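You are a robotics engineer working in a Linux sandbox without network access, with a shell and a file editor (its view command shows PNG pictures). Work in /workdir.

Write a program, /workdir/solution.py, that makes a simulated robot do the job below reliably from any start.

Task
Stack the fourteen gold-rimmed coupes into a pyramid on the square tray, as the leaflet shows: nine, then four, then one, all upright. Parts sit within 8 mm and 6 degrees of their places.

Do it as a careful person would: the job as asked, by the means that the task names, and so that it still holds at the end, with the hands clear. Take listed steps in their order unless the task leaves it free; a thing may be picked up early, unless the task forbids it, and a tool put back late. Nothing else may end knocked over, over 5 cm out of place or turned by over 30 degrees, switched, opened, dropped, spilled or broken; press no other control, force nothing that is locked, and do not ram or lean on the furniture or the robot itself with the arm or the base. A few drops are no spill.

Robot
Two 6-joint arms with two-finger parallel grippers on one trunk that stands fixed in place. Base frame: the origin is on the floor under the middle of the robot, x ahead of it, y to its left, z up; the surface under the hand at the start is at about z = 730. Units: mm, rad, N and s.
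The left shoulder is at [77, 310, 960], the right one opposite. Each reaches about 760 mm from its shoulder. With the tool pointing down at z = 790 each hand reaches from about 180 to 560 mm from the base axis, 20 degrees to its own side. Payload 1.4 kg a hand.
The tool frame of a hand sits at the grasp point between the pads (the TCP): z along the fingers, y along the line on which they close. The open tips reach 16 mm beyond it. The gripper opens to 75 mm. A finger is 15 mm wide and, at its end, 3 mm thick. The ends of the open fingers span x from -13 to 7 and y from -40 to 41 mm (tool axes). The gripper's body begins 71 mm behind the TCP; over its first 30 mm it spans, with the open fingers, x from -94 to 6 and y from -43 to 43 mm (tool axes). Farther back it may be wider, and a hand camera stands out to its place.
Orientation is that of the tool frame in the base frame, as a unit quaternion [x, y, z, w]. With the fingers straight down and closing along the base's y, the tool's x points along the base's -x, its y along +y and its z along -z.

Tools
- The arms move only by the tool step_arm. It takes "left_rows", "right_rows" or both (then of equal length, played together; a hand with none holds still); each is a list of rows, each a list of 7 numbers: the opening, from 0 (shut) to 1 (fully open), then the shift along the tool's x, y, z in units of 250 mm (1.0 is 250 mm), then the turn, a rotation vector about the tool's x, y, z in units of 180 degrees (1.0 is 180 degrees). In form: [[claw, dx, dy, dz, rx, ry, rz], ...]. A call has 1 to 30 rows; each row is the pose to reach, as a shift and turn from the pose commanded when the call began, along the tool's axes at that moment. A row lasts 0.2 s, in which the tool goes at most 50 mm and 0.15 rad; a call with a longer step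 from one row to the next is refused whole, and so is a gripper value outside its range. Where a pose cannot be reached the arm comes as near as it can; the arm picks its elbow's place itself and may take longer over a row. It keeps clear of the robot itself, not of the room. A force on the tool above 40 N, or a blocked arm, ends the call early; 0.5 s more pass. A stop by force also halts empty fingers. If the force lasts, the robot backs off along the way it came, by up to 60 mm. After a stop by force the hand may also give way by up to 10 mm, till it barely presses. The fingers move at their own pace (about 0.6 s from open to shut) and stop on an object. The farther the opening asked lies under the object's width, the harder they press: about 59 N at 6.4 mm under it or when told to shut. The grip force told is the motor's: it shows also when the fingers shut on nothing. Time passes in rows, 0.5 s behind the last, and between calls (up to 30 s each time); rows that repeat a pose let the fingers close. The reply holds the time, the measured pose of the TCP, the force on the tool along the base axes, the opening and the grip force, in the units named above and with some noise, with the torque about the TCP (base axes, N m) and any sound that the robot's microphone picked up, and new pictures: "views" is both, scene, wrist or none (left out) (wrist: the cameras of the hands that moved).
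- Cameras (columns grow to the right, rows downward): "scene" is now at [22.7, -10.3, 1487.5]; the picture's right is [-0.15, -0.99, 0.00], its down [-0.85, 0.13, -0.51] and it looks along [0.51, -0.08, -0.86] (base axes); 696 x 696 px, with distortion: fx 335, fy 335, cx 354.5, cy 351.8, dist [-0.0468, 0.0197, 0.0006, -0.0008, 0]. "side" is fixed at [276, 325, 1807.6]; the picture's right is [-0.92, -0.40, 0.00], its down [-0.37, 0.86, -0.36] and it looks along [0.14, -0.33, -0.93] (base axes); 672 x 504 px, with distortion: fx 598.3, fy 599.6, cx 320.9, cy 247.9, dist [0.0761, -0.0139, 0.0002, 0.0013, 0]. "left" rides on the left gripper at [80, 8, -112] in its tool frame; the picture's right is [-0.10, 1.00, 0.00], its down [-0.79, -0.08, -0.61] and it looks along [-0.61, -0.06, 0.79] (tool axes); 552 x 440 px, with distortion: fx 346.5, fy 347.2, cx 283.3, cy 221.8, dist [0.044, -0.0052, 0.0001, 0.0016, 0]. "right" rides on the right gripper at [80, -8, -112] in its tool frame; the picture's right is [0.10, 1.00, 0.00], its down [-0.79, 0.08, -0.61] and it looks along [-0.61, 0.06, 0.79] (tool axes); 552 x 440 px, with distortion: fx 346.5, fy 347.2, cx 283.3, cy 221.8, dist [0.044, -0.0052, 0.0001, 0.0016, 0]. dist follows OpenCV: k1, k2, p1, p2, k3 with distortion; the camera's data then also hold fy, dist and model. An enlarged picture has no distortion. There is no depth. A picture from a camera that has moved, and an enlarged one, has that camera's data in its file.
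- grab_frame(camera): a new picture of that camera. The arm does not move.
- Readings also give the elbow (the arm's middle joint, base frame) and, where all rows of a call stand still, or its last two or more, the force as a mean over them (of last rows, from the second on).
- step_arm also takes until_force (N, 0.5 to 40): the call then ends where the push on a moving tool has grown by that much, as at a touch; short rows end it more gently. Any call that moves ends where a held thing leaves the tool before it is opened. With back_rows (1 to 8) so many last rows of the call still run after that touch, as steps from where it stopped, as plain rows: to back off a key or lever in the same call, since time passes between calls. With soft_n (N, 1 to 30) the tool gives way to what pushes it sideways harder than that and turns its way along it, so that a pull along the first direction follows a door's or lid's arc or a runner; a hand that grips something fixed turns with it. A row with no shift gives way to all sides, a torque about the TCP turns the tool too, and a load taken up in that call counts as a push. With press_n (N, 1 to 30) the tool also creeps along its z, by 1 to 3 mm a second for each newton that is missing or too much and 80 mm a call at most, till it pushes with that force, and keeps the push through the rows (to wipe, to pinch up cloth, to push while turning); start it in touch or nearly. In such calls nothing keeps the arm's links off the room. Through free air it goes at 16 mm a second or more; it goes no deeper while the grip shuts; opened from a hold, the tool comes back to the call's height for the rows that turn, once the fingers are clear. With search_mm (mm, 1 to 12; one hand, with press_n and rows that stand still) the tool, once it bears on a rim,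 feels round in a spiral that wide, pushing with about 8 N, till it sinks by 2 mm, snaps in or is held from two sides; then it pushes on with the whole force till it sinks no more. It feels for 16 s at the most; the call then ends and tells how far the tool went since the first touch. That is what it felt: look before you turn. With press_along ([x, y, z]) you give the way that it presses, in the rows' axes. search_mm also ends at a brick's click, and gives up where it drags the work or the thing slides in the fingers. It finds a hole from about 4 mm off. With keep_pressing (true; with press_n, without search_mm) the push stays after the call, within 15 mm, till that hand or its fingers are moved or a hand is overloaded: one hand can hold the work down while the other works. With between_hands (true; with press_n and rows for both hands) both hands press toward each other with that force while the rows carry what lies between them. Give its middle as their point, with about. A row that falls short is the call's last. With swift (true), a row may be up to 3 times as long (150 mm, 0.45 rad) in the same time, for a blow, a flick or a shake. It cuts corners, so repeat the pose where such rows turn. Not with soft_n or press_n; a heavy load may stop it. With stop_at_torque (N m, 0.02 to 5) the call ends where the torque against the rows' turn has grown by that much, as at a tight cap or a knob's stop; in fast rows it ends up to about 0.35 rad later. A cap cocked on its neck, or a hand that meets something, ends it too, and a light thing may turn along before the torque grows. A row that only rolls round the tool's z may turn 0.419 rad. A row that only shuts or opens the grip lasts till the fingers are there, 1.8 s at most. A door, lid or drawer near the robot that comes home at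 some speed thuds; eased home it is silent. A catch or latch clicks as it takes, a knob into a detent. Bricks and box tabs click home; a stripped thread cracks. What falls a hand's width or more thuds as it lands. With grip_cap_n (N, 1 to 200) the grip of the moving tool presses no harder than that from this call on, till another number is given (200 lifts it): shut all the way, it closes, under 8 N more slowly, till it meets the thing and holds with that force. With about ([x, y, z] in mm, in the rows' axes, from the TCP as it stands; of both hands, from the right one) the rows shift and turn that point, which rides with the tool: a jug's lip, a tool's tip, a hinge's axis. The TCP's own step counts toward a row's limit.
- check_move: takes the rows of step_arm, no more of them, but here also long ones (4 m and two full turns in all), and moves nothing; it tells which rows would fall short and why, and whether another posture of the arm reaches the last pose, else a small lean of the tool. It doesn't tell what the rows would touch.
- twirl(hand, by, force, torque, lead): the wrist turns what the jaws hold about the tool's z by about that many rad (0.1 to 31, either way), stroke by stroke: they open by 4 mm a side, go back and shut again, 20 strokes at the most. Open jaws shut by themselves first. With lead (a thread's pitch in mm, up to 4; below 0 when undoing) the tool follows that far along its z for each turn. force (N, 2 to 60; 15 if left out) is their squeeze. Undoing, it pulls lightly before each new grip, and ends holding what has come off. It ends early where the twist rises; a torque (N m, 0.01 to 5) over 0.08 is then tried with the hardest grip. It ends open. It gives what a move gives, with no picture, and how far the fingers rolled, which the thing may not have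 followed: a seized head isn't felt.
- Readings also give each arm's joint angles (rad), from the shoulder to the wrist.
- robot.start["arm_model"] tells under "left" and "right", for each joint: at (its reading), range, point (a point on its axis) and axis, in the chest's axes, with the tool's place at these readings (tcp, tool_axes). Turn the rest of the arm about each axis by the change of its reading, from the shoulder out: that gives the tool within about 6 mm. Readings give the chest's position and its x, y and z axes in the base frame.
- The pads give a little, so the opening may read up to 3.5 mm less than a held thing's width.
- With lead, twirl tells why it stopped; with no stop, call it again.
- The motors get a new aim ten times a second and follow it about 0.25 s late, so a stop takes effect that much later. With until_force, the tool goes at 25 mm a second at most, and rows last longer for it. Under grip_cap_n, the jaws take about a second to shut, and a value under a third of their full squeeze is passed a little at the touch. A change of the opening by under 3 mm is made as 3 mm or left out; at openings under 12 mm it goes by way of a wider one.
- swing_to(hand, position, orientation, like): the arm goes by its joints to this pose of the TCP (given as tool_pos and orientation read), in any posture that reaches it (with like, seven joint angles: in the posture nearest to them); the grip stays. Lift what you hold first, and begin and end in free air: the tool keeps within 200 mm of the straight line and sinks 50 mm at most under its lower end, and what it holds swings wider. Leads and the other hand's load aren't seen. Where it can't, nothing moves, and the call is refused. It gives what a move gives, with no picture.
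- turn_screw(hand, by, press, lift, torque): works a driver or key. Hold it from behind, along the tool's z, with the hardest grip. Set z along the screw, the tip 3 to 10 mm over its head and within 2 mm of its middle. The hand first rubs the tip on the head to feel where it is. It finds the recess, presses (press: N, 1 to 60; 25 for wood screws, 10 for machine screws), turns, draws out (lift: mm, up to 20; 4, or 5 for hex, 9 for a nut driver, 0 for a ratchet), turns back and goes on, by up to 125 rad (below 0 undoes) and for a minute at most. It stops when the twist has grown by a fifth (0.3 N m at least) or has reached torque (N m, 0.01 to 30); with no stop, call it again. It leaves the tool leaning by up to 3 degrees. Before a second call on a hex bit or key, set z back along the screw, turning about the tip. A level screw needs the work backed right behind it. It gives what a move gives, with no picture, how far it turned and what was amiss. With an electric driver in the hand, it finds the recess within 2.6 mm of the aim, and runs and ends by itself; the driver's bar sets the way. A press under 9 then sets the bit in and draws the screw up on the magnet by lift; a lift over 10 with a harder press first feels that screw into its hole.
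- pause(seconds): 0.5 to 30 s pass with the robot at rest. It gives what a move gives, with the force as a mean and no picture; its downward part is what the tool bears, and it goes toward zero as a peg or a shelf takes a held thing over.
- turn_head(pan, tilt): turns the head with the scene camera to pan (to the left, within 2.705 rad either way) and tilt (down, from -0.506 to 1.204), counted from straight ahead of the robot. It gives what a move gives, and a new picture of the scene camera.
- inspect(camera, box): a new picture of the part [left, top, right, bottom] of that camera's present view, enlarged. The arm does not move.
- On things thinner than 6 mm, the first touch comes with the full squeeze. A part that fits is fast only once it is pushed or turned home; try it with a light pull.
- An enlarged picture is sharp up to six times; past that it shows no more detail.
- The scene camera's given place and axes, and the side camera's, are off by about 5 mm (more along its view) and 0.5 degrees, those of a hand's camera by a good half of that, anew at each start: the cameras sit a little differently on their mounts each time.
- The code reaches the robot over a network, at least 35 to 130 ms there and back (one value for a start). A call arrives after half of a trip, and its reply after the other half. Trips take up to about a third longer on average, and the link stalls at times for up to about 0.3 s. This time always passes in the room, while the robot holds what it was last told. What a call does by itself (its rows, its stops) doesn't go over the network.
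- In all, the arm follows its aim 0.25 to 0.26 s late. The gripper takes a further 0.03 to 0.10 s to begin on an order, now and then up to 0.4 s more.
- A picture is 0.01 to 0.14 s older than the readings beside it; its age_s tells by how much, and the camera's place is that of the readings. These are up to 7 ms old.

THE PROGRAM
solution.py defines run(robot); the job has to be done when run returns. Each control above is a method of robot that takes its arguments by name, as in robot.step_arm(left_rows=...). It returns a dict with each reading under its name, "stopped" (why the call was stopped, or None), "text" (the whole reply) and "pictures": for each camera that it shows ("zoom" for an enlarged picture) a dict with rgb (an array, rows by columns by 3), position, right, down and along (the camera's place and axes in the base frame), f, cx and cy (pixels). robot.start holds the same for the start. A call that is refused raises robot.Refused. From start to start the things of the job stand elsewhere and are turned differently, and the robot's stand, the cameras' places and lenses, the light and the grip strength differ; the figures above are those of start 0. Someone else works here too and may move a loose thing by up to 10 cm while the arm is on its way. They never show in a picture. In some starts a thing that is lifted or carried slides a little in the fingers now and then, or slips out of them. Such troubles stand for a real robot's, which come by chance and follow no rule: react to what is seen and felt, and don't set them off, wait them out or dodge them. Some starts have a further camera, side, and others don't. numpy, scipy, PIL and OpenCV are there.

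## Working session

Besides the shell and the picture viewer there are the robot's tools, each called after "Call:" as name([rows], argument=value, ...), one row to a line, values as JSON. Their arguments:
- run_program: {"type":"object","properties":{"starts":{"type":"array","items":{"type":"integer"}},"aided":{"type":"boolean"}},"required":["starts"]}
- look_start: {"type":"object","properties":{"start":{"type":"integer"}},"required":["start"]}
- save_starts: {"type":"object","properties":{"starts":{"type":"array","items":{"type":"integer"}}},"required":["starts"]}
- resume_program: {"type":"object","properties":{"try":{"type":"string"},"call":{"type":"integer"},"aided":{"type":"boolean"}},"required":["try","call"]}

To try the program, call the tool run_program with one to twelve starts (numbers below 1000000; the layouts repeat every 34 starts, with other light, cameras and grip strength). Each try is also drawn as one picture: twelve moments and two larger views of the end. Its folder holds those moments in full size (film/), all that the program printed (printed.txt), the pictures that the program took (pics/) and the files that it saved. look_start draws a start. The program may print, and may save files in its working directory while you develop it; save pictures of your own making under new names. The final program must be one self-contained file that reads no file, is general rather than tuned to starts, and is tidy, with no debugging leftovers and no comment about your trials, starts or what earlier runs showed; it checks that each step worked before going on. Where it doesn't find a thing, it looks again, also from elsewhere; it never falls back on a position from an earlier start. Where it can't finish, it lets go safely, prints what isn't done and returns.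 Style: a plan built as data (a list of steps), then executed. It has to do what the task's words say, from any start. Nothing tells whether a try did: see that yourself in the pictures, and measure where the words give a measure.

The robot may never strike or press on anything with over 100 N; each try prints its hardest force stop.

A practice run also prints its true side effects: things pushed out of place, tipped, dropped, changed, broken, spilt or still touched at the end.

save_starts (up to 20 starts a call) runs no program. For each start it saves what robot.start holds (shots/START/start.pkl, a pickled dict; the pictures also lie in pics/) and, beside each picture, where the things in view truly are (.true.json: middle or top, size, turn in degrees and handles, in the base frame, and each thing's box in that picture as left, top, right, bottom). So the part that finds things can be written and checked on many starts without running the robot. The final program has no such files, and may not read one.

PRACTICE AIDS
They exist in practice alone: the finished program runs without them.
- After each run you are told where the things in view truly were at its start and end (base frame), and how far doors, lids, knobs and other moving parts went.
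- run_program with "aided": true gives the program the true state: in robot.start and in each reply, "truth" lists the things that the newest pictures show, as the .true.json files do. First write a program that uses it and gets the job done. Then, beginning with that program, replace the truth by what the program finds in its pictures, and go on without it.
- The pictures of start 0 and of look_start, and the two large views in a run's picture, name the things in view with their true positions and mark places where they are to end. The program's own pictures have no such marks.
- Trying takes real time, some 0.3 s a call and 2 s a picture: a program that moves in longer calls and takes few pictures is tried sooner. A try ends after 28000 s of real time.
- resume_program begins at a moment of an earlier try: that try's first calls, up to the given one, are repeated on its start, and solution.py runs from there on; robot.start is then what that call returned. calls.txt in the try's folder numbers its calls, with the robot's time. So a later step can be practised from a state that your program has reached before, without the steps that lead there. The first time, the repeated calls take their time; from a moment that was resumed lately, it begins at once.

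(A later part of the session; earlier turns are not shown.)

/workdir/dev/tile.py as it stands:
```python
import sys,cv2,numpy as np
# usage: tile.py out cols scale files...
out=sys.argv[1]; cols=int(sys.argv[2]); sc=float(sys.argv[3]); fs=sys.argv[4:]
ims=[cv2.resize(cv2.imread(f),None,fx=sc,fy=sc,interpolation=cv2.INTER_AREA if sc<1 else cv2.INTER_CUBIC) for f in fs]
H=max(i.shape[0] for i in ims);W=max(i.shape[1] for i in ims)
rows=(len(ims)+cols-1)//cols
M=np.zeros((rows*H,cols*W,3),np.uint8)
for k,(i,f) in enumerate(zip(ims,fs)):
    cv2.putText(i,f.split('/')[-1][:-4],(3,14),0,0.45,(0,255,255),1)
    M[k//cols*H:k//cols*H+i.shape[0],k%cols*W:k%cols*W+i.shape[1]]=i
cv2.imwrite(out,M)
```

```bash
cd /workdir && sed -n 420,860p dev/src.py
```

```text
        eye = (self.level @ self.head.pose)[:3, 3]
        return coupe._replace(rim=eye + (coupe.rim - eye) * (z - eye[2]) / (coupe.rim[2] - eye[2]))

    def add(self, coupe, layer):
        on_tray = np.abs(apply(inv(self.tray), coupe.rim)[:2]).max() < 100
        if abs(coupe.rim[2] - self.rim_level(layer if on_tray else None)) < 6:
            coupe = self.on_level(coupe, self.rim_level(layer if on_tray else None))
        if any(norm(coupe.rim - rim) < 30 for rim in self.rims()):
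            return
        place = min(PLACES, key=lambda place: norm(self.spot(place) - coupe.rim))
        if norm(self.spot(place) - coupe.rim) < 25:
            self.placed[place] = coupe
        else:
            self.loose.append(coupe)

    def scan(self, low, high):
        z = self.rim_level(None)
        for coupe in self.coupes_in(self.zoom(low - 40, high + 40, (z,)), z, low, high):
            self.add(coupe, 0)

    def scan_tray(self):
        """Begin a new map with the tray and what stands on it, from the top down.

        A rim seen through a bowl above it is bent out of shape. The coupe that it
        carries shows that it still stands, so it keeps its last measure.
        """
        earlier = {place: coupe._replace(rim=apply(inv(self.tray), coupe.rim))
                   for place, coupe in self.placed.items()}
        view = self.view_tray()
        if view is None:
            raise Trouble("the tray is not in sight")
        self.loose, self.placed = [], {}
        for layer in (2, 1, 0):
            for coupe in self.coupes_in(view, self.rim_level(layer), self.tray[:2, 3] - 115, self.tray[:2, 3] + 115):
                if coupe.share > 0.85 or not self.covered(coupe.rim):
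                    self.add(coupe, layer)
            for place, coupe in earlier.items():
                rim = apply(self.tray, coupe.rim)
                if place.layer == layer and self.covered(rim):
                    self.add(coupe._replace(rim=rim), layer)

    def survey(self):
        """Look anew at the tray, at what stands on it and at the loose coupes; whether all were found."""
        before = np.array([coupe.rim[:2] for coupe in self.loose]).reshape(-1, 2)
        self.scan_tray()
        for side in (1, -1):
            group = before[side * (before[:, 1] - self.tray[1, 3]) > 0]
            if len(group):
                self.scan(group.min(axis=0) - 20, group.max(axis=0) + 20)
        tile = (self.HIGH - self.LOW) / (2, 3)
        for index in itertools.product(range(2), range(3)):
            if len(self.rims()) < len(PLACES):
                self.scan(self.LOW + tile * index, self.LOW + tile * index + tile)
        note('survey', 'loose', len(self.loose), 'placed', [(*(c.rim - self.spot(p, RING_PITCH))[:2].round(1).tolist(), round(float(np.degrees(c.tilt)), 1), round(c.share, 2)) for p in PLACES if (c := self.placed.get(p))])
        return len(self.rims()) >= len(PLACES)

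    def settled(self, place):
        coupe = self.placed.get(place)
        return (coupe is not None and norm(coupe.rim - self.spot(place, RING_PITCH)) < 6.5
                and coupe.tilt < np.radians(4.5))

    def rims(self):
        return [coupe.rim for coupe in [*self.loose, *self.placed.values()]]

    def others(self, rim, apart=30):
        return [other for other in self.rims() if norm(other - rim) > apart]

    def unsettled(self):
        return self.loose + [coupe for place, coupe in self.placed.items() if not self.settled(place)]

    def covered(self, rim):
        return any(other[2] > rim[2] + 30 and norm((other - rim)[:2]) < 60 for other in self.rims())

    def forget(self, rim):
        self.loose = [coupe for coupe in self.loose if norm(coupe.rim - rim) > 30]
        self.placed = {place: coupe for place, coupe in self.placed.items() if norm(coupe.rim - rim) > 30}

    def marks(self, eye):
        """The points of rims and free rings that an eye sees from above, and not through a bowl."""
        rings = [apply(self.tray, circle(RING, np.array([place.back, place.left, 0]) * RING_PITCH))
                 for place in self.free_rings()]
        marks = np.concatenate(rings + [RIM_POINTS + rim for rim in self.rims()])
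        marks = marks[eye[2] - marks[:, 0, 2] > FLATTEST_SIGHT * norm(eye - marks[:, 0], axis=1)]
        for rim in self.rims():
            part = (rim[2] - 15 - marks[:, 0, 2:]) / (eye[2] - marks[:, 0, 2:])
            crossing = marks[:, 0] + part * (eye - marks[:, 0])
            marks = marks[(part[:, 0] < 0) | (norm((crossing - rim)[:, :2], axis=1) > BOWL_RADIUS)]
        return marks

    def unchanged_along(self, way):
        """Whether no coupe has turned up beside a way since the survey."""
        count, points = len(self.rims()), np.array([frame[:2, 3] for frame in way])
        self.scan(points.min(axis=0) - 60, points.max(axis=0) + 60)
        return len(self.rims()) == count


# ---------------------------------------------------------------- an arm and its camera

class Arm:
    """One arm. Its true pose is its reading plus an error that its camera keeps measuring."""

    # Spread of the error's parts: joint zeros, shoulder place, camera seat, sag, and a local rest.
    ERROR_SPREAD = np.r_[0.02, 0.02, 0.02, 0.04, 0.04, 0.08, 12, 12, 12, 4, 4, 4, 0.01, 0.01, 0.01,
                         0.01, 0.01, 0.01, 0.9, 0.9, 0.9, 0.005, 0.005, 0.005]

    def __init__(self, robot, side):
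        self.robot, self.side = robot, side
        start = robot.start
        model = start["arm_model"][side]
        chest = pose(start["chest position"], np.array(start["chest axes"]).T)
        self.moving = [k for k, (low, high) in enumerate(model["range"]) if high > low]
        self.zero, self.limits, points, axes = (np.array(model[name], float)[self.moving]
                                                for name in ("at", "range", "point", "axis"))
        self.points = apply(chest, points)
        self.axes = axes @ chest[:3, :3].T / norm(axes, axis=1, keepdims=True)
        self.home = chest @ pose(model["tcp"], Rotation.from_matrix(np.array(model["tool_axes"]).T).as_matrix())
        self.shoulder = self.points[0]
        self.outward = np.sign(self.shoulder[1])
        self.error = np.zeros(len(self.ERROR_SPREAD))
        self.error_cov = np.diag(self.ERROR_SPREAD ** 2)
        self.read(start)
        self.command = self.last_look = self.reading
        self.opening = 1.0
        self.camera = inv(self.reading) @ View(start["pictures"][side]).pose
        self.fingers = np.eye(4)
        self.held = None
        self.picture = None

    def read(self, reply):
        axes = Rotation.from_quat(reply[self.side + "_orientation"]).as_matrix()
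        self.reading = pose(reply[self.side + "_tool_pos"], axes)
        self.angles = np.array(reply[self.side + "_joint angles"])[self.moving]
        self.width = reply[self.side + "_grip_width"]

    def forward(self, angles):
        """The tool's pose at these joint angles, and how each joint moves it."""
        frame, points, axes = np.eye(4), [], []
        for point, axis, angle in zip(self.points, self.axes, angles - self.zero):
            points.append(apply(frame, point))
            axes.append(frame[:3, :3] @ axis)
            spin = turn(axis * angle)
            frame = frame @ pose(point - spin @ point, spin)
        tool = frame @ self.home
        return tool, np.hstack([np.cross(axes, tool[:3, 3] - points), axes]).T

    def solve(self, tool, margin=0.0):
        """Joint angles for a tool pose, kept off their limits, and whether they reach it."""
        angles = self.zero
        scale = np.array([1, 1, 1, 200, 200, 200])
        for _ in range(40):
            reached, effect = self.forward(angles)
            miss, effect = offset(tool, reached) * scale, effect * scale[:, None]
            if norm(miss) < 0.3:
                return angles, True
            step = np.linalg.solve(effect.T @ effect + 50 * np.eye(len(angles)), effect.T @ miss)
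            angles = np.clip(angles + step / max(1, np.abs(step).max() / 0.5),
                             self.limits[:, 0] + margin, self.limits[:, 1] - margin)
        return angles, False

    def error_terms(self, angles):
        tool, effect = self.forward(angles)
        sag = (effect * effect[2] / 300)[:, 1:4]
        return np.hstack([effect, np.eye(6, 3), np.kron(np.eye(2), tool[:3, :3]), sag, np.eye(6)])

    def tool(self):
        return nudged(self.reading, self.error_terms(self.angles) @ self.error)

    def hand(self):
        """Where the fingers truly are."""
        return self.tool() @ self.fingers

    def reading_for(self, hand):
        """What the tool reads when the fingers truly are at this pose."""
        tool = hand @ inv(self.fingers)
        return nudged(tool, -self.error_terms(self.solve(tool)[0]) @ self.error)

    def reaches(self, hand, bend=LEAST_BEND):
        """Whether the fingers get to this pose with the elbow bent, clear of trunk and shoulder."""
        reading = self.reading_for(hand)
        points = apply(reading, HAND_POINTS)
        angles, solved = self.solve(reading, margin=0.06)
        return (solved and angles[2] > bend and np.sin(angles[4]) > 0.3
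                and norm((points - self.shoulder)[:, :2], axis=1).min() > SHOULDER_RADIUS
                and np.all((points[:, 0] > TRUNK_FRONT) | (points[:, 2] > TRUNK_TOP)))

    def rows(self, commands):
        steps = [offset(inv(self.command) @ command, np.eye(4)) for command in commands]
        return {self.side + "_rows": [[self.opening, *(step[:3] / 250).tolist(), *(step[3:] / np.pi).tolist()]
                                      for step in steps]}

    def can_travel(self, hands):
        return "fall short" not in self.robot.check_move(**self.rows(map(self.reading_for, hands)))["text"]

    def play(self, commands, look=False, **options):
        """Send poses as rows; with look, take a picture at the end."""
        for first in range(0, len(commands), 30):
            part = commands[first:first + 30]
            if look and first + 30 >= len(commands):
                options["views"] = "wrist"
            reply = self.robot.step_arm(**self.rows(part), **options)
            self.read(reply)
            lag = offset(part[-1], self.reading)
            astray = reply["stopped"] or "out of reach" in reply["text"] or norm(lag[:3]) > 25
            self.command = self.reading if astray else part[-1]
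            if astray:
                raise Trouble(f"the {self.side} arm stopped: {reply['stopped'] or 'it fell short'}")
        if look:
            self.picture = reply["pictures"][self.side]

    def outlook(self):
        """The last picture without the hand itself and what it holds."""
        view, seat = View(self.picture), inv(self.camera) @ self.fingers
        blade = np.vstack([[6, 58, -71], FINGER, [-90, 37.9, -71]]) - [0, (OPEN_WIDTH - self.width) / 2, 0]
        body = np.array([[-94, -60, -71], [-94, 60, -71], [6, 60, -80], [6, -60, -80]])
        for outline in (blade, blade * [1, -1, 1], body):
            view.hide(apply(seat, outline))
        if self.held is not None:
            rim = RIM_POINTS[:, 0]
            view.hide(apply(seat @ self.held, np.vstack([1.1 * rim + 3 * UP, 0.8 * rim - 28 * UP])))
        return view

    def glide(self, commands, pace, look):
        """Go through commanded poses, easing in and out of each, at pace mm a row."""
        rows = []
        for start, end in zip([self.command] + commands, commands):
            change = offset(end, start)
            parts = np.linspace(0, 1, 2 + int(norm(change[:3]) / 30))
            angles = [self.solve(nudged(start, change * part))[0][:4] for part in parts]
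            needs = np.maximum(np.abs(np.diff(angles, axis=0)).max(axis=1) * 240 / pace,
                               max(norm(change[:3]) / pace, norm(change[3:]) / 0.12, 1e-6) * parts[1])
            for count in itertools.count(1):
                speeds = np.minimum(np.minimum(np.arange(count), np.arange(count)[::-1]) + 1, 4) / 4
                if speeds.sum() >= needs.sum():
                    break
            parts = np.interp(np.cumsum(speeds) / speeds.sum(), np.r_[0, np.cumsum(needs)] / needs.sum(), parts)
            rows += [nudged(start, change * part) for part in parts]
        self.play(rows + rows[-1:] * look, look)

    def travel(self, hands, pace, look=False):
        self.glide([self.reading_for(hand) for hand in hands], pace, look)

    def close_in(self, hand, pace=8.0):
        """Move by what is truly missing to this pose, whatever the joints lag, and look."""
        self.glide([nudged(self.command, offset(hand, self.hand()))], pace, True)

    def look_again(self):
        self.play([self.command] * 4, look=True)

    def grip(self, opening):
        self.opening = opening
        self.play([self.command] * 2, grip_cap_n=GRIP_FORCE)

    def locate(self, table):
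        """Measure the hand's pose on the gold circles in its last picture; whether they fit."""
        moved = offset(self.reading, self.last_look)
        self.last_look = self.reading
        keep = np.ones(len(self.error))
        keep[-6:] = 0.85 * np.exp(-norm(moved[:3]) / 80)
        self.error *= keep
        self.error_cov = self.error_cov * np.outer(keep, keep) + np.diag((1 - keep ** 2) * self.ERROR_SPREAD ** 2)
        terms, tool = self.error_terms(self.angles), self.tool()
        doubt = terms @ self.error_cov @ terms.T
        spread = 4 * np.sqrt(np.diag(doubt))
        marks = table.marks((tool @ self.camera)[:3, 3])
        local = apply(inv(tool @ self.camera), marks[:, 0])
        marks = marks[(local[:, 2] > 0.55 * norm(local, axis=1)) & (np.abs(norm(local, axis=1) - 260) < 200)]
        if len(marks) < 25:
            return False

        def model(x):
            return apply(inv(nudged(tool, x) @ self.camera), marks)

        view = self.outlook()
        fits = [view.fit(model, spread, reach=7)]
        if fits[0].share < (0.7 if spread[3:].max() > 0.05 else 0.5):
            fits += [view.fit(model, spread, 8, offset(camera @ inv(self.camera), tool))
                     for camera in view.likely_poses(tool @ self.camera, marks, 6)]
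        fit = max(fits, key=lambda fit: fit.hits * np.all(np.abs(fit.x) < 1.5 * spread))
        note('   locate', len(fits), fit.hits, round(fit.share, 2), fit.x[:3], np.degrees(fit.x[3:]), view=view, local=model(fit.x))
        if fit.hits < 25 or fit.share < 0.4 or np.any(np.abs(fit.x) > 1.5 * spread):
            note('NOLOCATE', fit.hits, fit.share)
            return False
        gain = self.error_cov @ terms.T @ inv(doubt + fit.cov)
        self.error += gain @ fit.x
        self.error_cov -= gain @ terms @ self.error_cov
        return True

    def find_fingers(self, views):
        """Find where the open fingers lie before the camera, from pictures with varied backgrounds."""
        mean = np.mean([np.log(view.rgb.mean(axis=2) + 10) for view in views], axis=0)
        slope = slopes(cv2.GaussianBlur(mean, (0, 0), 1.2))
        slope /= cv2.GaussianBlur(cv2.dilate(norm(slope, axis=2), np.ones((7, 7))), (0, 0), 2)[..., None] + 0.03
        seat = inv(self.camera)
        outward = normals(views[0].pixels(apply(seat, FINGER_EDGES)))
        shift = np.zeros(3)
        for steps in (np.arange(-14, 14.1, 1.0), np.arange(-1.5, 1.6, 0.25)):
            trials = shift + lattice(steps, steps, steps).reshape(-1, 3)
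            spots = views[0].pixels(apply(seat, FINGER_EDGES[:, 0] + trials[:, None]))
            score = np.einsum("knj,nj->k", sample(slope, spots), outward) / len(outward)
            shift = trials[score.argmax()]
        note('fingers', self.side, shift, score.max())
        if score.max() < 0.55:
            raise Trouble(f"the {self.side} camera does not show its fingers clearly")
        self.fingers = pose(shift)

    def looks_into(self, rim):
        """Whether the camera is high enough over a rim, given in the fingers' frame, to measure it."""
        eye = (inv(self.fingers @ rim) @ self.camera)[:3, 3]
        return eye[2] > FLATTEST_SIGHT * norm(eye)

    def sight_rim(self, expected):
        """The pose, in the fingers' frame, of a rim that the last picture shows near this one."""
        view, seat = View(self.picture), inv(self.camera) @ self.fingers

        def fitted(guess):
            fit = view.fit(lambda x: apply(seat @ guess @ nudged(np.eye(4), x), RIM_POINTS),
                           [6, 6, 6, 0.15, 0.15, 1e-4], reach=7)
            return fit.hits / len(RIM_POINTS), guess @ nudged(np.eye(4), fit.x)

        fits = [fitted(expected)]
        if fits[0][0] < 0.7:
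            pivots = [expected @ pose((0, 0, 0), turn([0, pitch, 0])) for pitch in np.arange(-0.6, 0.61, 0.1)]
            slides = lattice(np.arange(-20, 21, 2), (-2, 0, 2), np.arange(-26, 15, 2)).reshape(-1, 3) @ expected[:3, :3].T
            near = view.near_gold(17)
            trials = []
            for pivot in pivots:
                score = sample(near, view.pixels(apply(seat, apply(pivot, RIM_POINTS[::2, 0]) + slides[:, None]))).sum(axis=1)
                trials += [(score[k], shifted(pivot, slides[k])) for k in np.argsort(-score)[:3]]
            fits += [fitted(guess) for _, guess in sorted(trials, key=lambda trial: -trial[0])[:15]]
        share, rim = max(fits, key=lambda fit: fit[0] - 0.2 * norm(offset(fit[1], expected)[3:]))
        note('   rim', len(fits), round(share, 2), offset(rim, expected)[:3], np.degrees(offset(rim, expected)[3:]), view=view, local=apply(seat @ rim, RIM_POINTS))
        return rim if share > 0.5 else None

    def holds_bowl(self):
        return abs(self.width - (2 * BOWL_RADIUS - 2)) < 5

    def tucked(self, heading):
        """The hand drawn in toward the shoulder, above everything on the table."""
        return grip_pose(self.shoulder + 230 * toward(heading) + 85 * UP, heading, 0.35)

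    def tucked_before(self, hand):
        return self.tucked(bearing(hand[:3, 3] - self.shoulder))

    def park(self, spread=0.8):
        """Draw the hand in and swing it out of the head camera's sight."""
        rest = self.tucked(spread * self.outward)
        if norm(offset(rest, self.hand())[:3]) > 20:
            self.travel([self.tucked_before(self.hand()), rest], 42)


# ---------------------------------------------------------------- choosing a coupe and its way

class Planner:
    """Finds the transfers by which one arm could bring a coupe to one place."""

    def __init__(self, table, arm, place, bend):
        self.table, self.arm, self.place, self.bend = table, arm, place, bend
        self.spot = table.spot(place)

    def front_of(self, point):
        """The point, drawn toward the shoulder until it is well before the leaflet behind the tray."""
        beyond = point[0] - (self.table.tray[0, 3] + 60)
        ray = (point - self.arm.shoulder) * [1, 1, 0]
        return point - ray * beyond / ray[0] if beyond > 25 else point

    def route(self, start, end, rims, room):
        """The shortest level way for a coupe that keeps room from all others, or None."""
        centres = np.array([rim[:2] for rim in rims]).reshape(-1, 2)
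        ring = np.array([toward(a)[:2] for a in np.arange(12) * np.pi / 6]) * (room + 4)
        nodes = np.vstack([start[:2], end[:2], self.front_of(start)[:2], (centres[:, None] + ring).reshape(-1, 2)])
        legs = nodes[None] - nodes[:, None]
        length = norm(legs, axis=-1) + 1e-6
        free = np.ones(length.shape, bool)
        for centre in centres:
            part = np.clip(np.einsum("ijk,ik->ij", legs, centre - nodes) / length ** 2, 0, 1)
            least = min(room, norm(centre - start[:2]) - 1, norm(centre - end[:2]) - 1)
            free &= norm(nodes[:, None] + part[..., None] * legs - centre, axis=-1) > least
        behind = nodes[:, 0] > self.table.tray[0, 3] + 85
        ray = (start - self.arm.shoulder)[:2]
        along_arm = np.abs(legs @ ray) > 0.9 * length * norm(ray)
        free &= along_arm | ~(behind[:, None] | behind[None])
        off_table = nodes[:, 0] < min(start[0], end[0], self.table.tray[0, 3] - 110) - 10
        free &= ~(off_table[:, None] | off_table[None])
        cost, previous = dijkstra((length + 40) * free, indices=0, return_predecessors=True)
        if not np.isfinite(cost[1]):
            return None
        way = [1]
        while way[-1] != 0:
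            way.append(previous[way[-1]])
        return nodes[way[::-1]]

    def gate(self, rim, rims):
        """A free spot beside the tray at which a coupe for an upper layer is lifted."""
        for left, back in itertools.product((160, 220), (0, -50, 50, -100)):
            gate = apply(self.table.tray, np.array([110 * self.place.back + back, self.arm.outward * left, 0]))
            if norm((gate - rim)[:2]) < 50:
                break
            if all(norm((gate - other)[:2]) > 75 for other in rims):
                return gate
        return self.front_of(rim)

    def way(self, rim, heading, rims):
        """The rim's way from above where it stands to above its place, and the cost of that way."""
        low = max(rim[2] + 15, self.table.rim_level(None) + CARRY)
        if not self.place.layer:
            last = gate = np.r_[(self.spot - 6 * toward(heading))[:2], low]
        else:
            last, gate = self.spot + 28 * UP, self.gate(rim, rims)
        if norm((rim - self.spot)[:2]) < 30:
            return [np.r_[rim[:2], last[2]], last], 0
        level = [other for other in rims if other[2] > last[2] - COUPE_HEIGHT]
        above = self.route(gate, last, level, 70) if self.place.layer else [gate[:2]]
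        for room, penalty in ((76, 0), (66, 150)):
            below = self.route(rim, gate, rims, room)
            if below is not None and above is not None:
                way = [np.r_[point, low] for point in below] + [np.r_[point, last[2]] for point in above]
                break
        else:
            high, penalty = max(other[2] for other in rims) + COUPE_HEIGHT + 25, 1000
            way = [np.r_[rim[:2], low], *(np.r_[point[:2], high] for point in (rim, self.front_of(rim), last)), last]
        way = way[:1] + [b for a, b in zip(way, way[1:]) if norm(b - a) > 1]
        return way, penalty + norm(np.diff(way, axis=0), axis=1).sum()

    def heading(self, rim, lean, rims):
        """The reachable heading at which the hand has most room round a bowl, and that room."""
        arm = self.arm
        straight = bearing(rim - arm.shoulder)
        angles, solved = arm.solve(arm.reading_for(grip_pose(rim + HOVER * UP, straight, lean)))
        if not solved or angles[2] < self.bend:
            return None, 0
        options = []
        for swing in np.radians(np.arange(-75, 76, 3)):
            room = clearance(grip_pose(rim, straight + swing, lean), rims)
            options.append((min(room, 14) - 8 * abs(swing), straight + swing, room))
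        for _, heading, room in sorted(options, reverse=True):
            hands = (grip_pose(rim + rise * UP, heading, lean) for rise in (HOVER, -5))
            if room > 0 and all(arm.reaches(hand, self.bend) for hand in hands):
                return heading, room
        return None, 0

    def options(self, candidates):
```

```bash
cd /workdir && sed -n 860,1400p dev/src.py
```

```text
    def options(self, candidates):
        """Transfers of the coupes with these rims, each with its cost."""
        for rank, lean in enumerate(LEANS if self.place in PLACES else REST_LEANS):
            if self.place.back == 1 and lean < LEANS[0]:
                continue
            last, end_room = self.heading(self.spot, lean, self.table.others(self.spot, 2 * BOWL_RADIUS))
            for rim in candidates if last is not None else ():
                rims = self.table.others(rim)
                first, room = self.heading(rim, lean, rims)
                if first is None:
                    continue
                points, cost = self.way(rim, last, rims)
                run = np.r_[0, np.cumsum(norm(np.diff(points, axis=0), axis=1))] + 1e-6
                way = [upright(point, first + (last - first) * part) for point, part in zip(points, run / run[-1])]
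                cost += (40 * rank + 40 * max(0, 10 - room) + 100 * max(0, 4 - end_room)
                         + 5 * min(norm((rim - self.arm.shoulder)[:2]), 310))
                hold = inv(grip_pose(np.zeros(3), 0, lean))
                yield cost, Transfer(self.arm, self.place, hold, upright(rim, first), way, upright(self.spot, last))

    def feasible(self, transfer):
        """Whether the hand keeps off the other coupes and the robot all the way there and back."""
        arm = self.arm
        coupes = [raised(transfer.start, HOVER), transfer.start, *transfer.way, transfer.end, raised(transfer.end, HOVER)]
        hands = [coupe @ inv(transfer.hold) for coupe in coupes]
        path = [arm.tucked_before(hands[0]), *hands, arm.tucked_before(hands[-1])]
        rims = self.table.others(transfer.start[:3, 3])
        strayed = [shifted(hand, -6 * (UP + toward(bearing(hand[:3, 3] - arm.shoulder)))) for hand in path]
        return (all(clearance(hand, rims) > 0 for hand in between(path, 20)) and all(arm.reaches(hand, self.bend) for hand in hands)
                and arm.can_travel(strayed))

    def best(self, candidates):
        options = sorted(self.options(candidates), key=lambda option: option[0])
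        return next((transfer for _, transfer in options if self.feasible(transfer)), None)

    def by_way_of_rest(self, candidates, fetcher):
        """A transfer by the fetching arm to a free spot from which the place can be reached."""
        for rest in RESTS:
            spot = self.table.spot(rest)
            if all(norm((rim - spot)[:2]) > 85 for rim in self.table.rims()) and self.best([spot]):
                transfer = Planner(self.table, fetcher, rest, self.bend).best(candidates)
                if transfer:
                    return transfer
        return None


# ---------------------------------------------------------------- the job

class Job:
    # Head pan and tilt, and how far the arms are swung aside.
    VIEWPOINTS = [(-0.1, 1.0, 0.8), (0.25, 1.1, 1.2), (-0.45, 0.9, 1.2), (-0.1, 1.0, 1.2)]

    def __init__(self, robot):
        self.table = Table(robot)
        self.arms = {side: Arm(robot, side) for side in ("left", "right")}
        self.mapped = False
        self.calibrated = set()

    # -- choosing

    def side_of(self, rim):
        return "left" if apply(inv(self.table.tray), rim)[1] > 0 else "right"

    def side_for(self, place):
        """The side whose coupes should fill a place, so that each arm keeps enough for its own side."""
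        if place.left:
            return "left" if place.left > 0 else "right"
        table = self.table
        unfilled = [other for other in PLACES if not table.settled(other)]
        spare = (sum(self.side_of(coupe.rim) == "left" for coupe in table.loose)
                 - sum(other.left > 0 for other in unfilled))
        middle = sorted((other for other in unfilled if other.left == 0), key=lambda other: (other.layer, other.back),
                        reverse=bool(table.tray[1, 3] > 0))
        return "left" if middle.index(place) < spare else "right"

    def choose(self, place):
        """The next transfer toward filling a place; a coupe that is in the way there is taken for it."""
        table, spot = self.table, self.table.spot(place)
        movable = [coupe.rim for coupe in table.unsettled()]
        in_the_way = [rim for rim in movable
                      if norm((rim - spot)[:2]) < 2 * BOWL_RADIUS + 2 and rim[2] > spot[2] - 50]
        own, other = sorted(self.arms.values(), key=lambda arm: arm.side != self.side_for(place))
        pairs = (own, own), (other, other), (other, own), (own, other)
        for bend, (fetcher, placer) in itertools.product((EASY_BEND, LEAST_BEND), pairs):
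            rims = [rim for rim in in_the_way or movable
                    if self.side_of(rim) == fetcher.side and not table.covered(rim)]
            planner = Planner(table, placer, place, bend)
            transfer = rims and (planner.best(rims) or planner.by_way_of_rest(rims, fetcher))
            if transfer:
                note('CHOSE' if transfer.place == place else 'RELAY', place.name, transfer.arm.side, transfer.start[:3, 3], np.degrees([np.pi - tilt_of(transfer.hold), bearing(transfer.start[:, 0]), bearing(transfer.end[:, 0])]), clearance(transfer.start @ inv(transfer.hold), table.others(transfer.start[:3, 3])), clearance(transfer.end @ inv(transfer.hold), table.others(transfer.start[:3, 3])), [w[:3, 3].round().tolist() for w in transfer.way], bend)
                return transfer
        raise Trouble("no coupe can be brought there")

    # -- handling one coupe

    def sight(self, arm, coupe):
        """The rim of a standing coupe in the fingers' frame.

        A hand that leans far sees the rim edge-on at last, and goes by its readings from there.
        """
        for attempt in range(2):
            if attempt:
                arm.look_again()
            located = arm.locate(self.table)
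            expected = inv(arm.hand()) @ coupe
            if not arm.looks_into(expected @ pose(4 * UP)):
                return expected
            seen = arm.sight_rim(expected) if located else None
            if seen is not None:
                return seen
        raise Trouble("the coupe is not where it was")

    def pick(self, transfer):
        """Close in on a bowl under the hand camera's eye and grip it."""
        arm, coupe, table = transfer.arm, transfer.start, self.table

        def above(rise):
            return raised(coupe, rise) @ inv(transfer.hold)

        arm.travel([arm.tucked_before(above(HOVER)), above(HOVER)], 42, look=True)
        for rise, next_rise, slack in ((HOVER, 32, np.inf), (32, 0, 2.5), (0, None, 1.8)):
            for attempt in range(5):
                seen = self.sight(arm, coupe)
                if norm(offset(arm.hand() @ seen, transfer.start)[:3]) > 8:
                    raise Trouble("the coupe has been moved")
                coupe = pose((arm.hand() @ seen)[:3, 3], coupe[:3, :3])
                miss = offset(above(rise), arm.hand())
                note('  pick', rise, coupe[:3, :3].T @ miss[:3], np.degrees(miss[3:]), offset(coupe, transfer.start)[:3])
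                if attempt == 4 or (norm(miss[:2]) < slack and abs(miss[2]) < 1.5 * slack):
                    break
                arm.close_in(above(rise))
            if next_rise is not None:
                arm.close_in(above(next_rise))
        if not table.unchanged_along(transfer.way):
            raise Trouble("another coupe has been moved")
        arm.grip(0.0)
        note('  width', arm.width)
        if not arm.holds_bowl():
            raise Trouble("the fingers did not close on the bowl")
        arm.held = seen
        table.forget(coupe[:3, 3])

    def watch_held(self, arm):
        """Measure the coupe in the hand, and the hand; whether the hand saw where it is."""
        if not arm.holds_bowl():
            raise Trouble("the coupe has left the fingers")
        seen = arm.sight_rim(arm.held) if arm.looks_into(arm.held) else None
        if seen is not None:
            if norm(offset(seen, arm.held)[:3]) > 3: note('SLID', arm.held[:3, 3], seen[:3, 3], np.degrees(offset(seen, arm.held)[3:]))
            arm.held = seen
        else: note('NORIM')
        return arm.locate(self.table)

    def carry(self, arm, coupe, pace):
        arm.travel([coupe @ inv(arm.held)], pace, look=True)
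        located = self.watch_held(arm)
        note('  carry', offset(arm.hand() @ arm.held, coupe)[:3], np.degrees(tilt_of(arm.hand() @ arm.held)), 'held', arm.held[:3, 3], arm.width)
        return located

    def check_hold(self, transfer, here):
        """A coupe that has slid is not lifted high, nor taken where the hand no longer fits."""
        arm = transfer.arm
        slide, hand = offset(arm.held, transfer.hold), transfer.end @ inv(arm.held)
        if norm(slide[:3]) > 6 or norm(slide[3:]) > 0.15:
            if (here[2, 3] < transfer.end[2, 3] or clearance(hand, self.table.rims()) < 0
                    or not arm.reaches(raised(hand, 30))):
                raise Trouble("the coupe slid in the fingers")

    def set_down(self, arm, end):
        """Line the coupe up just above its spot, then lower it until it stands."""
        def move(rise):
            arm.close_in(raised(end, rise) @ inv(arm.held), pace=5)
            self.watch_held(arm)
            miss = offset(arm.hand() @ arm.held, end)
            note('  lower', rise, end[:3, :3].T @ miss[:3], np.degrees(end[:3, :3].T @ miss[3:]), 'held', arm.held[:3, 3], 'lag', offset(arm.reading, arm.command)[:3])
            return miss

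        def line_up(rise, slack):
            for _ in range(5):
                miss = move(rise)
                if norm(miss[:2]) < slack and abs(miss[2] - rise) < 2 * slack:
                    return

        line_up(16, 2.2)
        for _ in range(3):
            line_up(4.5, 1.2)
            miss = move(-1)
            if miss[2] > 2:
                miss = move(0)
            if norm(miss[:2]) < 2.6 and miss[2] < 3:
                return
        if norm(miss[:3]) > 7:
            raise Trouble("the coupe does not come to stand")

    @staticmethod
    def let_go(arm):
        """Open the fingers and draw them up, clear of the bowls."""
        if arm.opening < 1:
            arm.grip(1.0 if arm.width > 15 else 0.25)
        arm.held = None
        back = toward(bearing(arm.hand()[:3, 0]))
        arm.glide([shifted(arm.command, HOVER * UP + 5 * back)], 12, False)
        arm.opening = 1.0

    def deliver(self, transfer):
        """Carry the held coupe to its place; if that fails, put it back where it stood."""
        arm, passed = transfer.arm, []
        try:
            for coupe in transfer.way:
                located = self.carry(arm, coupe, 26 if passed else 14)
                passed.append(coupe)
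                self.check_hold(transfer, coupe)
            if transfer.place in PLACES and not located:
                raise Trouble("the tray is not as it was")
            self.set_down(arm, transfer.end)
        except Trouble as trouble:
            note('TROUBLE deliver', trouble, arm.width)
            if arm.holds_bowl():
                for coupe in reversed(passed):
                    self.carry(arm, coupe, 20)
                self.set_down(arm, transfer.start)
            raise

    def move(self, transfer):
        try:
            self.pick(transfer)
            self.deliver(transfer)
        finally:
            self.let_go(transfer.arm)

    # -- steps and their checks

    def map_table(self, _=None):
        """Survey the table, from further viewpoints if something is missing."""
        self.mapped = False
        for pan, tilt, spread in self.VIEWPOINTS:
            for arm in self.arms.values():
                arm.park(spread)
            self.table.face(pan, tilt)
            try:
                complete = self.table.survey()
            except Trouble:
                continue
            self.mapped = True
            if complete:
                return
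        if not self.mapped:
            raise Trouble("the tray is not in sight")

    def is_mapped(self, _):
        return self.mapped

    def calibrate(self, side):
        """Show a hand's camera the tray from a few poses, to learn the arm's error and its fingers."""
        arm, table = self.arms[side], self.table
        centre = table.tray[:3, 3]
        straight = bearing(centre - arm.shoulder)
        span = norm((centre - arm.shoulder)[:2])
        top = max([table.rim_level(0)] + [rim[2] for rim in table.rims()])
        views, located = [], 0
        arm.travel([arm.tucked(straight)], 42)
        for swing, reach, rise, lean in ((0, max(span - 190, 250), 115, 0.25), (0, span - 110, 85, 0.5), (0, span - 40, 85, 0.7),
                                         (0.3, 330, 75, 0.55), (0.6, 330, 75, 0.45), (0.5, 260, 75, 0.3)):
            heading = straight + arm.outward * swing
            point = np.r_[(arm.shoulder + reach * toward(heading))[:2], top + rise]
            arm.travel([grip_pose(point, heading - arm.outward * swing / 3, lean)], 42, look=True)
            located += arm.locate(table)
            views.append(View(arm.picture))
        self.map_table()
        if located < 3:
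            raise Trouble(f"the {side} camera did not find the gold circles")
        arm.find_fingers(views)
        self.calibrated.add(side)

    def is_calibrated(self, side):
        return side in self.calibrated

    def fill(self, place):
        try:
            self.move(self.choose(place))
        finally:
            self.map_table()

    def is_filled(self, place):
        return self.table.settled(place)


PLAN = [
    Step("find the tray and the coupes", Job.map_table, Job.is_mapped, None, 4),
    *(Step(f"calibrate the {side} hand", Job.calibrate, Job.is_calibrated, side, 3) for side in ("left", "right")),
    *(Step(f"set a coupe: {place.name}", Job.fill, Job.is_filled, place, 6) for place in PLACES),
]


def run(robot):
    """Always work on the first step whose check fails, until none does."""
    job, tries = Job(robot), Counter()
    while undone := [step for step in PLAN if not step.check(job, step.subject)]:
        step = undone[0]
        if tries[step] == step.tries:
            print("Not done:", "; ".join(step.name for step in undone))
            return
        tries[step] += 1
        try:
            step.action(job, step.subject)
        except (Trouble, robot.Refused) as trouble:
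            note('TROUBLE', step.name, trouble)
            print(f"{step.name}: {trouble}")
    print("The pyramid stands.")
```

```bash
cd /workdir && cat dev/show.py; cat dev/wrap.py; cat dev/sm.sh; cat dev/h1.py; cat dev/h3.py; grep -n "" runs/015_start18/log.txt | sed -n '/RELAY/,$p' | head -5
```

```text
import sys,subprocess; sys.path.insert(0,'dev'); from rec import *
# show.py scale cols run:call ...
fs=[];cache={}
for a in sys.argv[3:]:
    run,n=a.split(':'); calls=cache.setdefault(run,load('runs/'+run))
    fs+=[p['file'] for p in calls[int(n)][2]['pictures'].values()]
subprocess.run(['python3','dev/tile.py','dev/o.png',sys.argv[2],sys.argv[1]]+fs)


# ======== development recorder
import pickle as _pk, time as _tm, traceback as _tb
np.set_printoptions(precision=2, suppress=True, linewidth=250)
_LOG = None; _N = [0, 0.0]
def note(*a, **k):
    print(f'[{_N[0]} {_N[1]:.0f}s]', *[round(float(x), 2) if isinstance(x, (float, np.floating)) else x for x in a], file=_LOG, flush=True)
class _Rec:
    def __init__(s, robot):
        s._r = robot; s.start = robot.start; s.Refused = robot.Refused; s.calls = [('start', {}, s._strip(robot.start))]
    def _strip(s, r):
        r = dict(r); r['pictures'] = {c: {k: v for k, v in p.items() if k != 'rgb'} for c, p in (r.get('pictures') or {}).items()}
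        return r
    def __getattr__(s, name):
        def f(**k):
            try: r = getattr(s._r, name)(**k)
            except s.Refused as e:
                note('REFUSED', name, e); s.calls.append((name, k, str(e))); raise
            s.calls.append((name, k, s._strip(r))); _N[0] += 1; _N[1] = r.get('clock', _N[1])
            odd = [l for l in r['text'].split('\n') if not l.startswith(('clock', 'left_', 'right_', 'chest', 'head', 'left joints', 'right joints')) and 'times; it has' not in l and l.strip()]
            if odd: note('TEXT', name, odd)
            return r
        return f
_run = run
def run(robot):
    global _LOG
    _LOG = open('log.txt', 'w'); rec = _Rec(robot); t = _tm.time()
    try:
        _run(rec)
    finally:
        _pk.dump(rec.calls, open('calls.pkl', 'wb')); print('real', round(_tm.time() - t), 'cpu', round(_tm.process_time()))
for d in "$@"; do echo "== $d  pick $(grep -c ' pick ' $d/log.txt) lower $(grep -c ' lower ' $d/log.txt) wide $(grep -c 'locate [2-9]' $d/log.txt) rimwide $(grep -c ' rim 16' $d/log.txt) checks $(grep -c 'check_move' $d/calls.txt) $(grep fingers $d/log.txt | grep -v TROUBLE | sed 's/.*fingers//' | tr '\n' ' ')"; grep "SLID\|NOLOCATE\|NORIM\|TROUBLE\|REFUSED\|TEXT step" $d/log.txt | cut -c1-220 | head -${N:-8}; done
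import sys,glob,pickle; sys.path.insert(0,'dev')
from src import *
np.set_printoptions(precision=2,suppress=True,linewidth=200)
H=[];G=[]
for f in sorted(glob.glob('runs/*/held.pkl')):
    h,g=pickle.load(open(f,'rb')); H+=h; G+=[(f[5:-9],*x) for x in g if len(x[1])==3]
def picture(h):
    p=dict(h['pic']); p['rgb']=cv2.imread(p['file'])[...,::-1].copy(); return p
if __name__=='__main__':
  S=np.array([g[2][2] for g in G]); print(len(S),np.percentile(S,[0,1,2,5,10,50]))
  seen=set()
  for r,k,c,t in G:
    if c[2]<0.8 or c[1]>0.06:
        key=(r,tuple((c[0]/20).round()))
        if key not in seen: seen.add(key); print(r,k,c[0].round(),t.round(),round(np.degrees(c[1]),1),round(c[2],2))
  big=[h for h in H if norm(offset(h['after'],h['before'])[:3])>6]
  tiles=[]
  for h in big:
    print(h['run'],h['k'],h['before'][:3,3],h['after'][:3,3],np.degrees(offset(h['after'],h['before'])[3:]))
    v=View(picture(h)); im=v.rgb[...,::-1].astype(np.uint8).copy()
    for p in v.pixels(apply(inv(h['camera'])@h['fingers']@h['after'],RIM_POINTS[::2,0])): cv2.circle(im,tuple(np.rint(p).astype(int).tolist()),1,(0,255,0),-1)
    im=im[0:310,140:420].copy(); cv2.putText(im,h['run'][5:]+':'+str(h['k']),(2,12),0,0.45,(0,255,255)); tiles.append(im)
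  while len(tiles)%5: tiles.append(tiles[0]*0)
  cv2.imwrite('dev/o.png',np.vstack([np.hstack(tiles[i:i+5]) for i in range(0,len(tiles),5)]))
import numpy as np
np.set_printoptions(precision=2,suppress=True,linewidth=200)
A=np.vstack([np.load(f'/workdir/dev/h2_{k}.npy') for k in (0,1)])
q=[0,.5,2,10,50,90,98,99.5,100]
for name,m in (('true steep',(A[:,1]==0)&(A[:,5]>.2)),('true flat',(A[:,1]==0)&(A[:,5]<=.2)),('false small',(A[:,1]==1)&(A[:,3]<6)&(A[:,4]<.1))):
    print(name,m.sum())
    for c,n in ((2,'share'),(3,'move'),(4,'rot'),(5,'elev'),(6,'g10'),(7,'g50')): print('  ',n,np.percentile(A[m,c],q))
print(A[A[:,1]==2][:,2:])
503:[413 592s] RELAY second layer, back left left [692.93 206.34 823.68] [ 53.    -8.42 -24.22] 124.95 38.7 [[693.0, 206.0, 860.0], [561.0, 226.0, 860.0], [469.0, 116.0, 860.0]] 0.85
504:[414 601s]    locate 1 70 0.97 [-2.41 -1.65  5.99] [-0.11 -0.46 -0.  ]
505:[414 601s]    rim 1 0.96 [-0.27 -0.03  1.  ] [ 0.03 -0.12 -0.04]
506:[414 601s]   pick 52.0 [ 2.45  1.28 -6.06] [ 0.88  0.42 -0.42] [ 0.95 -0.17 -0.38]
507:[415 603s]    locate 1 63 0.88 [-0.53 -0.02  1.72] [-0.04  0.04 -0.  ]
```

```bash
cd /workdir && python dev/show.py 0.8 3 015_start18:417 015_start18:420 015_start18:423 015_start18:426 015_start18:429 015_start18:432; awk '$1>=410 && $1<=436' runs/015_start18/log.txt | cut -c1-220 | head -70
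```

```text
(no output)
```

View /workdir/dev/o.png

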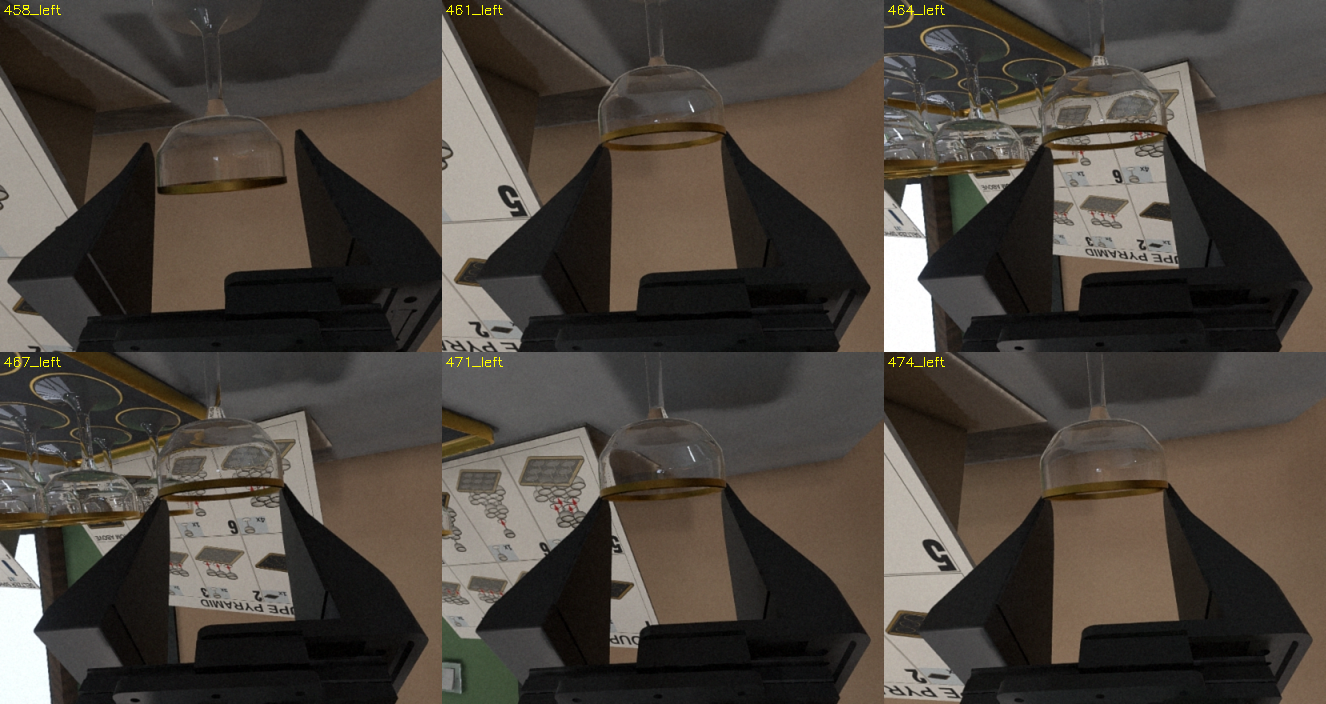

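```bash
cd /workdir && sed -n '507,580p' runs/015_start18/log.txt | cut -c1-200
```

```text
[415 603s]    locate 1 63 0.88 [-0.53 -0.02  1.72] [-0.04  0.04 -0.  ]
[415 603s]    rim 1 0.88 [-0.    0.   -0.42] [-0.   -0.07  0.01]
[415 603s]   pick 32 [-3.34 -0.31 -3.09] [ 0.22  0.63 -0.14] [ 0.62 -0.12 -0.13]
[416 605s]    locate 1 41 0.73 [0.8  0.92 1.56] [-0.23 -0.29 -0.  ]
[416 605s]    rim 1 0.79 [ 0.59 -0.2  -1.04] [-0.04  0.16  0.05]
[416 605s]   pick 32 [-0.98 -0.66  3.65] [-0.16 -0.23  0.15] [-0.59 -0.14  0.03]
[417 607s]   pick 0 [-0.92 -1.49 -2.57] [-0.06 -0.06  0.1 ] [-0.59 -0.14  0.03]
[419 609s]   width 59.4
[420 611s] NORIM
[420 611s]   carry [ -2.57   0.57 -12.84] 1.6 held [-9.68 -1.48 -5.8 ] 58.8
[421 614s] NORIM
[421 614s]   carry [ -1.31  -1.01 -11.61] 1.7 held [-9.68 -1.48 -5.8 ] 58.8
[422 617s] NORIM
[422 617s]   carry [-1.35  1.39 -7.65] 1.51 held [-9.68 -1.48 -5.8 ] 58.8
[423 619s] NORIM
[423 619s]   lower 16 [ 1.76  0.15 22.89] [ 0.02 -1.12  0.09] held [-9.68 -1.48 -5.8 ] lag [-0.69  1.39  0.21]
[424 621s] NORIM
[424 621s]   lower 16 [ 4.2  -0.09 22.65] [ 0.05 -1.53 -0.07] held [-9.68 -1.48 -5.8 ] lag [ 3.48 -0.58  6.78]
[425 622s] NORIM
[425 622s]   lower 16 [ 5.45  0.   22.05] [ 0.1  -1.62  0.34] held [-9.68 -1.48 -5.8 ] lag [ 8.76 -2.91 12.81]
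[426 624s] NORIM
[426 624s]   lower 16 [ 6.03  0.75 21.75] [ 0.14 -1.46  0.25] held [-9.68 -1.48 -5.8 ] lag [14.81 -4.86 18.53]
[427 626s] TROUBLE deliver the left arm stopped: it fell short 58.8
[428 628s] NORIM
[428 628s]   carry [ -3.19   1.24 -12.53] 1.89 held [-9.68 -1.48 -5.8 ] 58.8
[429 630s] NORIM
[429 630s]   carry [ -6.24   0.94 -14.14] 2.64 held [-9.68 -1.48 -5.8 ] 58.8
[430 634s] NORIM
[430 634s]   carry [ -3.27   1.33 -15.82] 1.6 held [-9.68 -1.48 -5.8 ] 58.8
[431 636s] NORIM
[431 636s]   lower 16 [-0.91  1.18 19.64] [0.24 0.22 0.22] held [-9.68 -1.48 -5.8 ] lag [ -5.3    3.47 -11.05]
[432 638s] NORIM
[432 638s]   lower 4.5 [ 6.58  0.37 17.87] [ 0.1  -2.45  0.12] held [-9.68 -1.48 -5.8 ] lag [2.43 2.61 1.8 ]
[433 640s] NORIM
[433 640s]   lower 4.5 [ 8.43  1.03 17.42] [ 0.04 -2.86  0.06] held [-9.68 -1.48 -5.8 ] lag [11.57  2.27 14.63]
[438 652s] view_tray 0.41 [0.01 0.02]
[445 652s] survey loose 4 placed [(2.5, 1.8, 0.6, 0.76), (1.6, 1.3, 1.1, 0.78), (2.7, -1.7, 1.5, 0.78), (-2.3, 1.7, 0.3, 0.97), (-0.2, 1.5, 0.2, 0.99), (-0.7, -1.4, 0.1, 0.88), (1.2, -1.3, 0.1, 0.96),
[449 659s] view_tray 0.39 [-1.95  1.65]
[451 659s] survey loose 5 placed [(2.1, 1.9, 0.8, 0.78), (1.9, 1.2, 1.1, 0.78), (2.2, -1.5, 1.4, 0.82), (-2.4, 1.6, 0.2, 0.99), (-0.3, 1.4, 0.4, 0.99), (-0.9, -1.3, 0.2, 0.88), (1.3, -1.4, 0.1, 0.96),
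[451 659s] TROUBLE set a coupe: second layer, back left the left arm stopped: it fell short
[452 659s] TEXT check_move ['every row is in reach']
[452 659s] CHOSE second layer, back left left [380.56 -54.09 919.08] [ 40.   -47.86 -35.07] 59.29 56.89 [[381.0, -54.0, 934.0], [381.0, -54.0, 942.0], [532.0, -31.0, 942.0], [532.0, -31.0, 945.0]] 0.8
[454 667s]    locate 1 394 0.85 [-2.25 -0.15 -2.03] [ 0.35 -0.01 -0.24]
[454 667s]    rim 16 0.43 [10.79  5.06 28.64] [ 1.27 11.24 -1.85]
[455 669s]    locate 1 389 0.84 [-0.46 -0.07 -0.35] [ 0.05 -0.03 -0.03]
[455 669s]    rim 16 0.43 [10.65  5.03 28.95] [ 1.26 10.83 -1.82]
[460 681s] view_tray 0.42 [ 2.   -1.71]
[468 681s] survey loose 4 placed [(2.5, 1.8, 0.6, 0.79), (2.3, 1.3, 0.7, 0.81), (2.7, -1.7, 1.4, 0.81), (-2.3, 1.7, 0.4, 0.96), (-0.1, 1.6, 0.1, 1.0), (-0.7, -1.4, 0.2, 0.83), (1.3, -1.2, 0.2, 0.97), 
[472 688s] view_tray 0.4 [-1.93  1.68]
[480 688s] survey loose 4 placed [(1.5, 1.8, 1.2, 0.81), (2.0, 1.2, 1.0, 0.78), (2.3, -1.6, 1.4, 0.81), (-2.3, 1.6, 0.2, 0.99), (-0.2, 1.4, 0.4, 0.99), (-0.8, -1.3, 0.3, 0.88), (1.3, -1.4, 0.1, 0.94),
[482 691s] view_tray 0.4 [ 3.07 -3.8 ]
[490 691s] survey loose 4 placed [(2.8, 2.2, 0.6, 0.78), (2.3, 1.7, 0.6, 0.79), (3.7, -1.5, 0.8, 0.78), (-2.0, 2.1, 0.2, 1.0), (-0.1, 1.9, 0.2, 0.99), (-0.3, -1.3, 0.8, 0.82), (1.3, -0.9, 0.3, 0.96), 
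[492 694s] view_tray 0.41 [-1.19  2.2 ]
[500 694s] survey loose 4 placed [(2.5, 1.8, 0.6, 0.79), (2.3, 1.3, 0.7, 0.82), (2.7, -1.7, 1.5, 0.79), (-2.2, 1.7, 0.3, 0.97), (-0.1, 1.5, 0.2, 1.0), (-0.6, -1.4, 0.2, 0.86), (1.3, -1.2, 0.2, 0.96), 
[500 694s] TROUBLE set a coupe: second layer, back left the coupe is not where it was
[501 694s] TEXT check_move ['every row is in reach']
[502 694s] TEXT check_move ['every row is in reach']
[502 694s] RELAY second layer, back left left [709.64 206.53 823.68] [ 53.    -8.19 -24.22] 128.84 38.7 [[710.0, 207.0, 860.0], [561.0, 228.0, 860.0], [469.0, 116.0, 860.0]] 0.85
[504 704s]    locate 1 69 0.96 [-3.7  -1.29  3.7 ] [-0.15  0.   -0.01]
[504 704s]    rim 1 0.97 [-0.62  0.05  1.38] [ 0.02 -0.18 -0.02]
[504 704s]   pick 52.0 [ 7.5   3.59 11.59] [ 0.43 -2.19 -0.  ] [ 1.45 -0.17 -0.39]
[505 706s]    locate 1 57 0.79 [-0.13 -0.59  0.78] [-0.06 -0.12  0.  ]
[505 706s]    rim 1 0.82 [ 0.49  0.04 -1.22] [-0.01  0.02  0.01]
[505 706s]   pick 32 [0.51 0.26 3.04] [ 0.17 -0.35 -0.07] [ 0.2   0.06 -0.03]
[506 708s]   pick 0 [ 1.62 -0.3   0.96] [-0.05 -0.38 -0.02] [ 0.2   0.06 -0.03]
[508 710s]   width 59.1
[509 712s] TROUBLE deliver the left arm stopped: it fell short 59.1
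[510 714s] NORIM
[510 714s]   lower 16 [-2.68  0.74 15.53] [-0.24  0.89  0.15] held [-14.    -0.3   -5.99] lag [-2.35  0.56 -0.55]
[511 716s] NORIM
[511 716s]   lower 16 [ 0.49  1.09 19.75] [ 0.04 -0.57  0.1 ] held [-14.    -0.3   -5.99] lag [-1.33  1.33  3.14]
[512 718s] NORIM
[512 718s]   lower 4.5 [ 1.81  0.3  10.27] [-0.06 -0.56  0.04] held [-14.    -0.3   -5.99] lag [0.56 1.23 9.05]
[513 720s] NORIM
```

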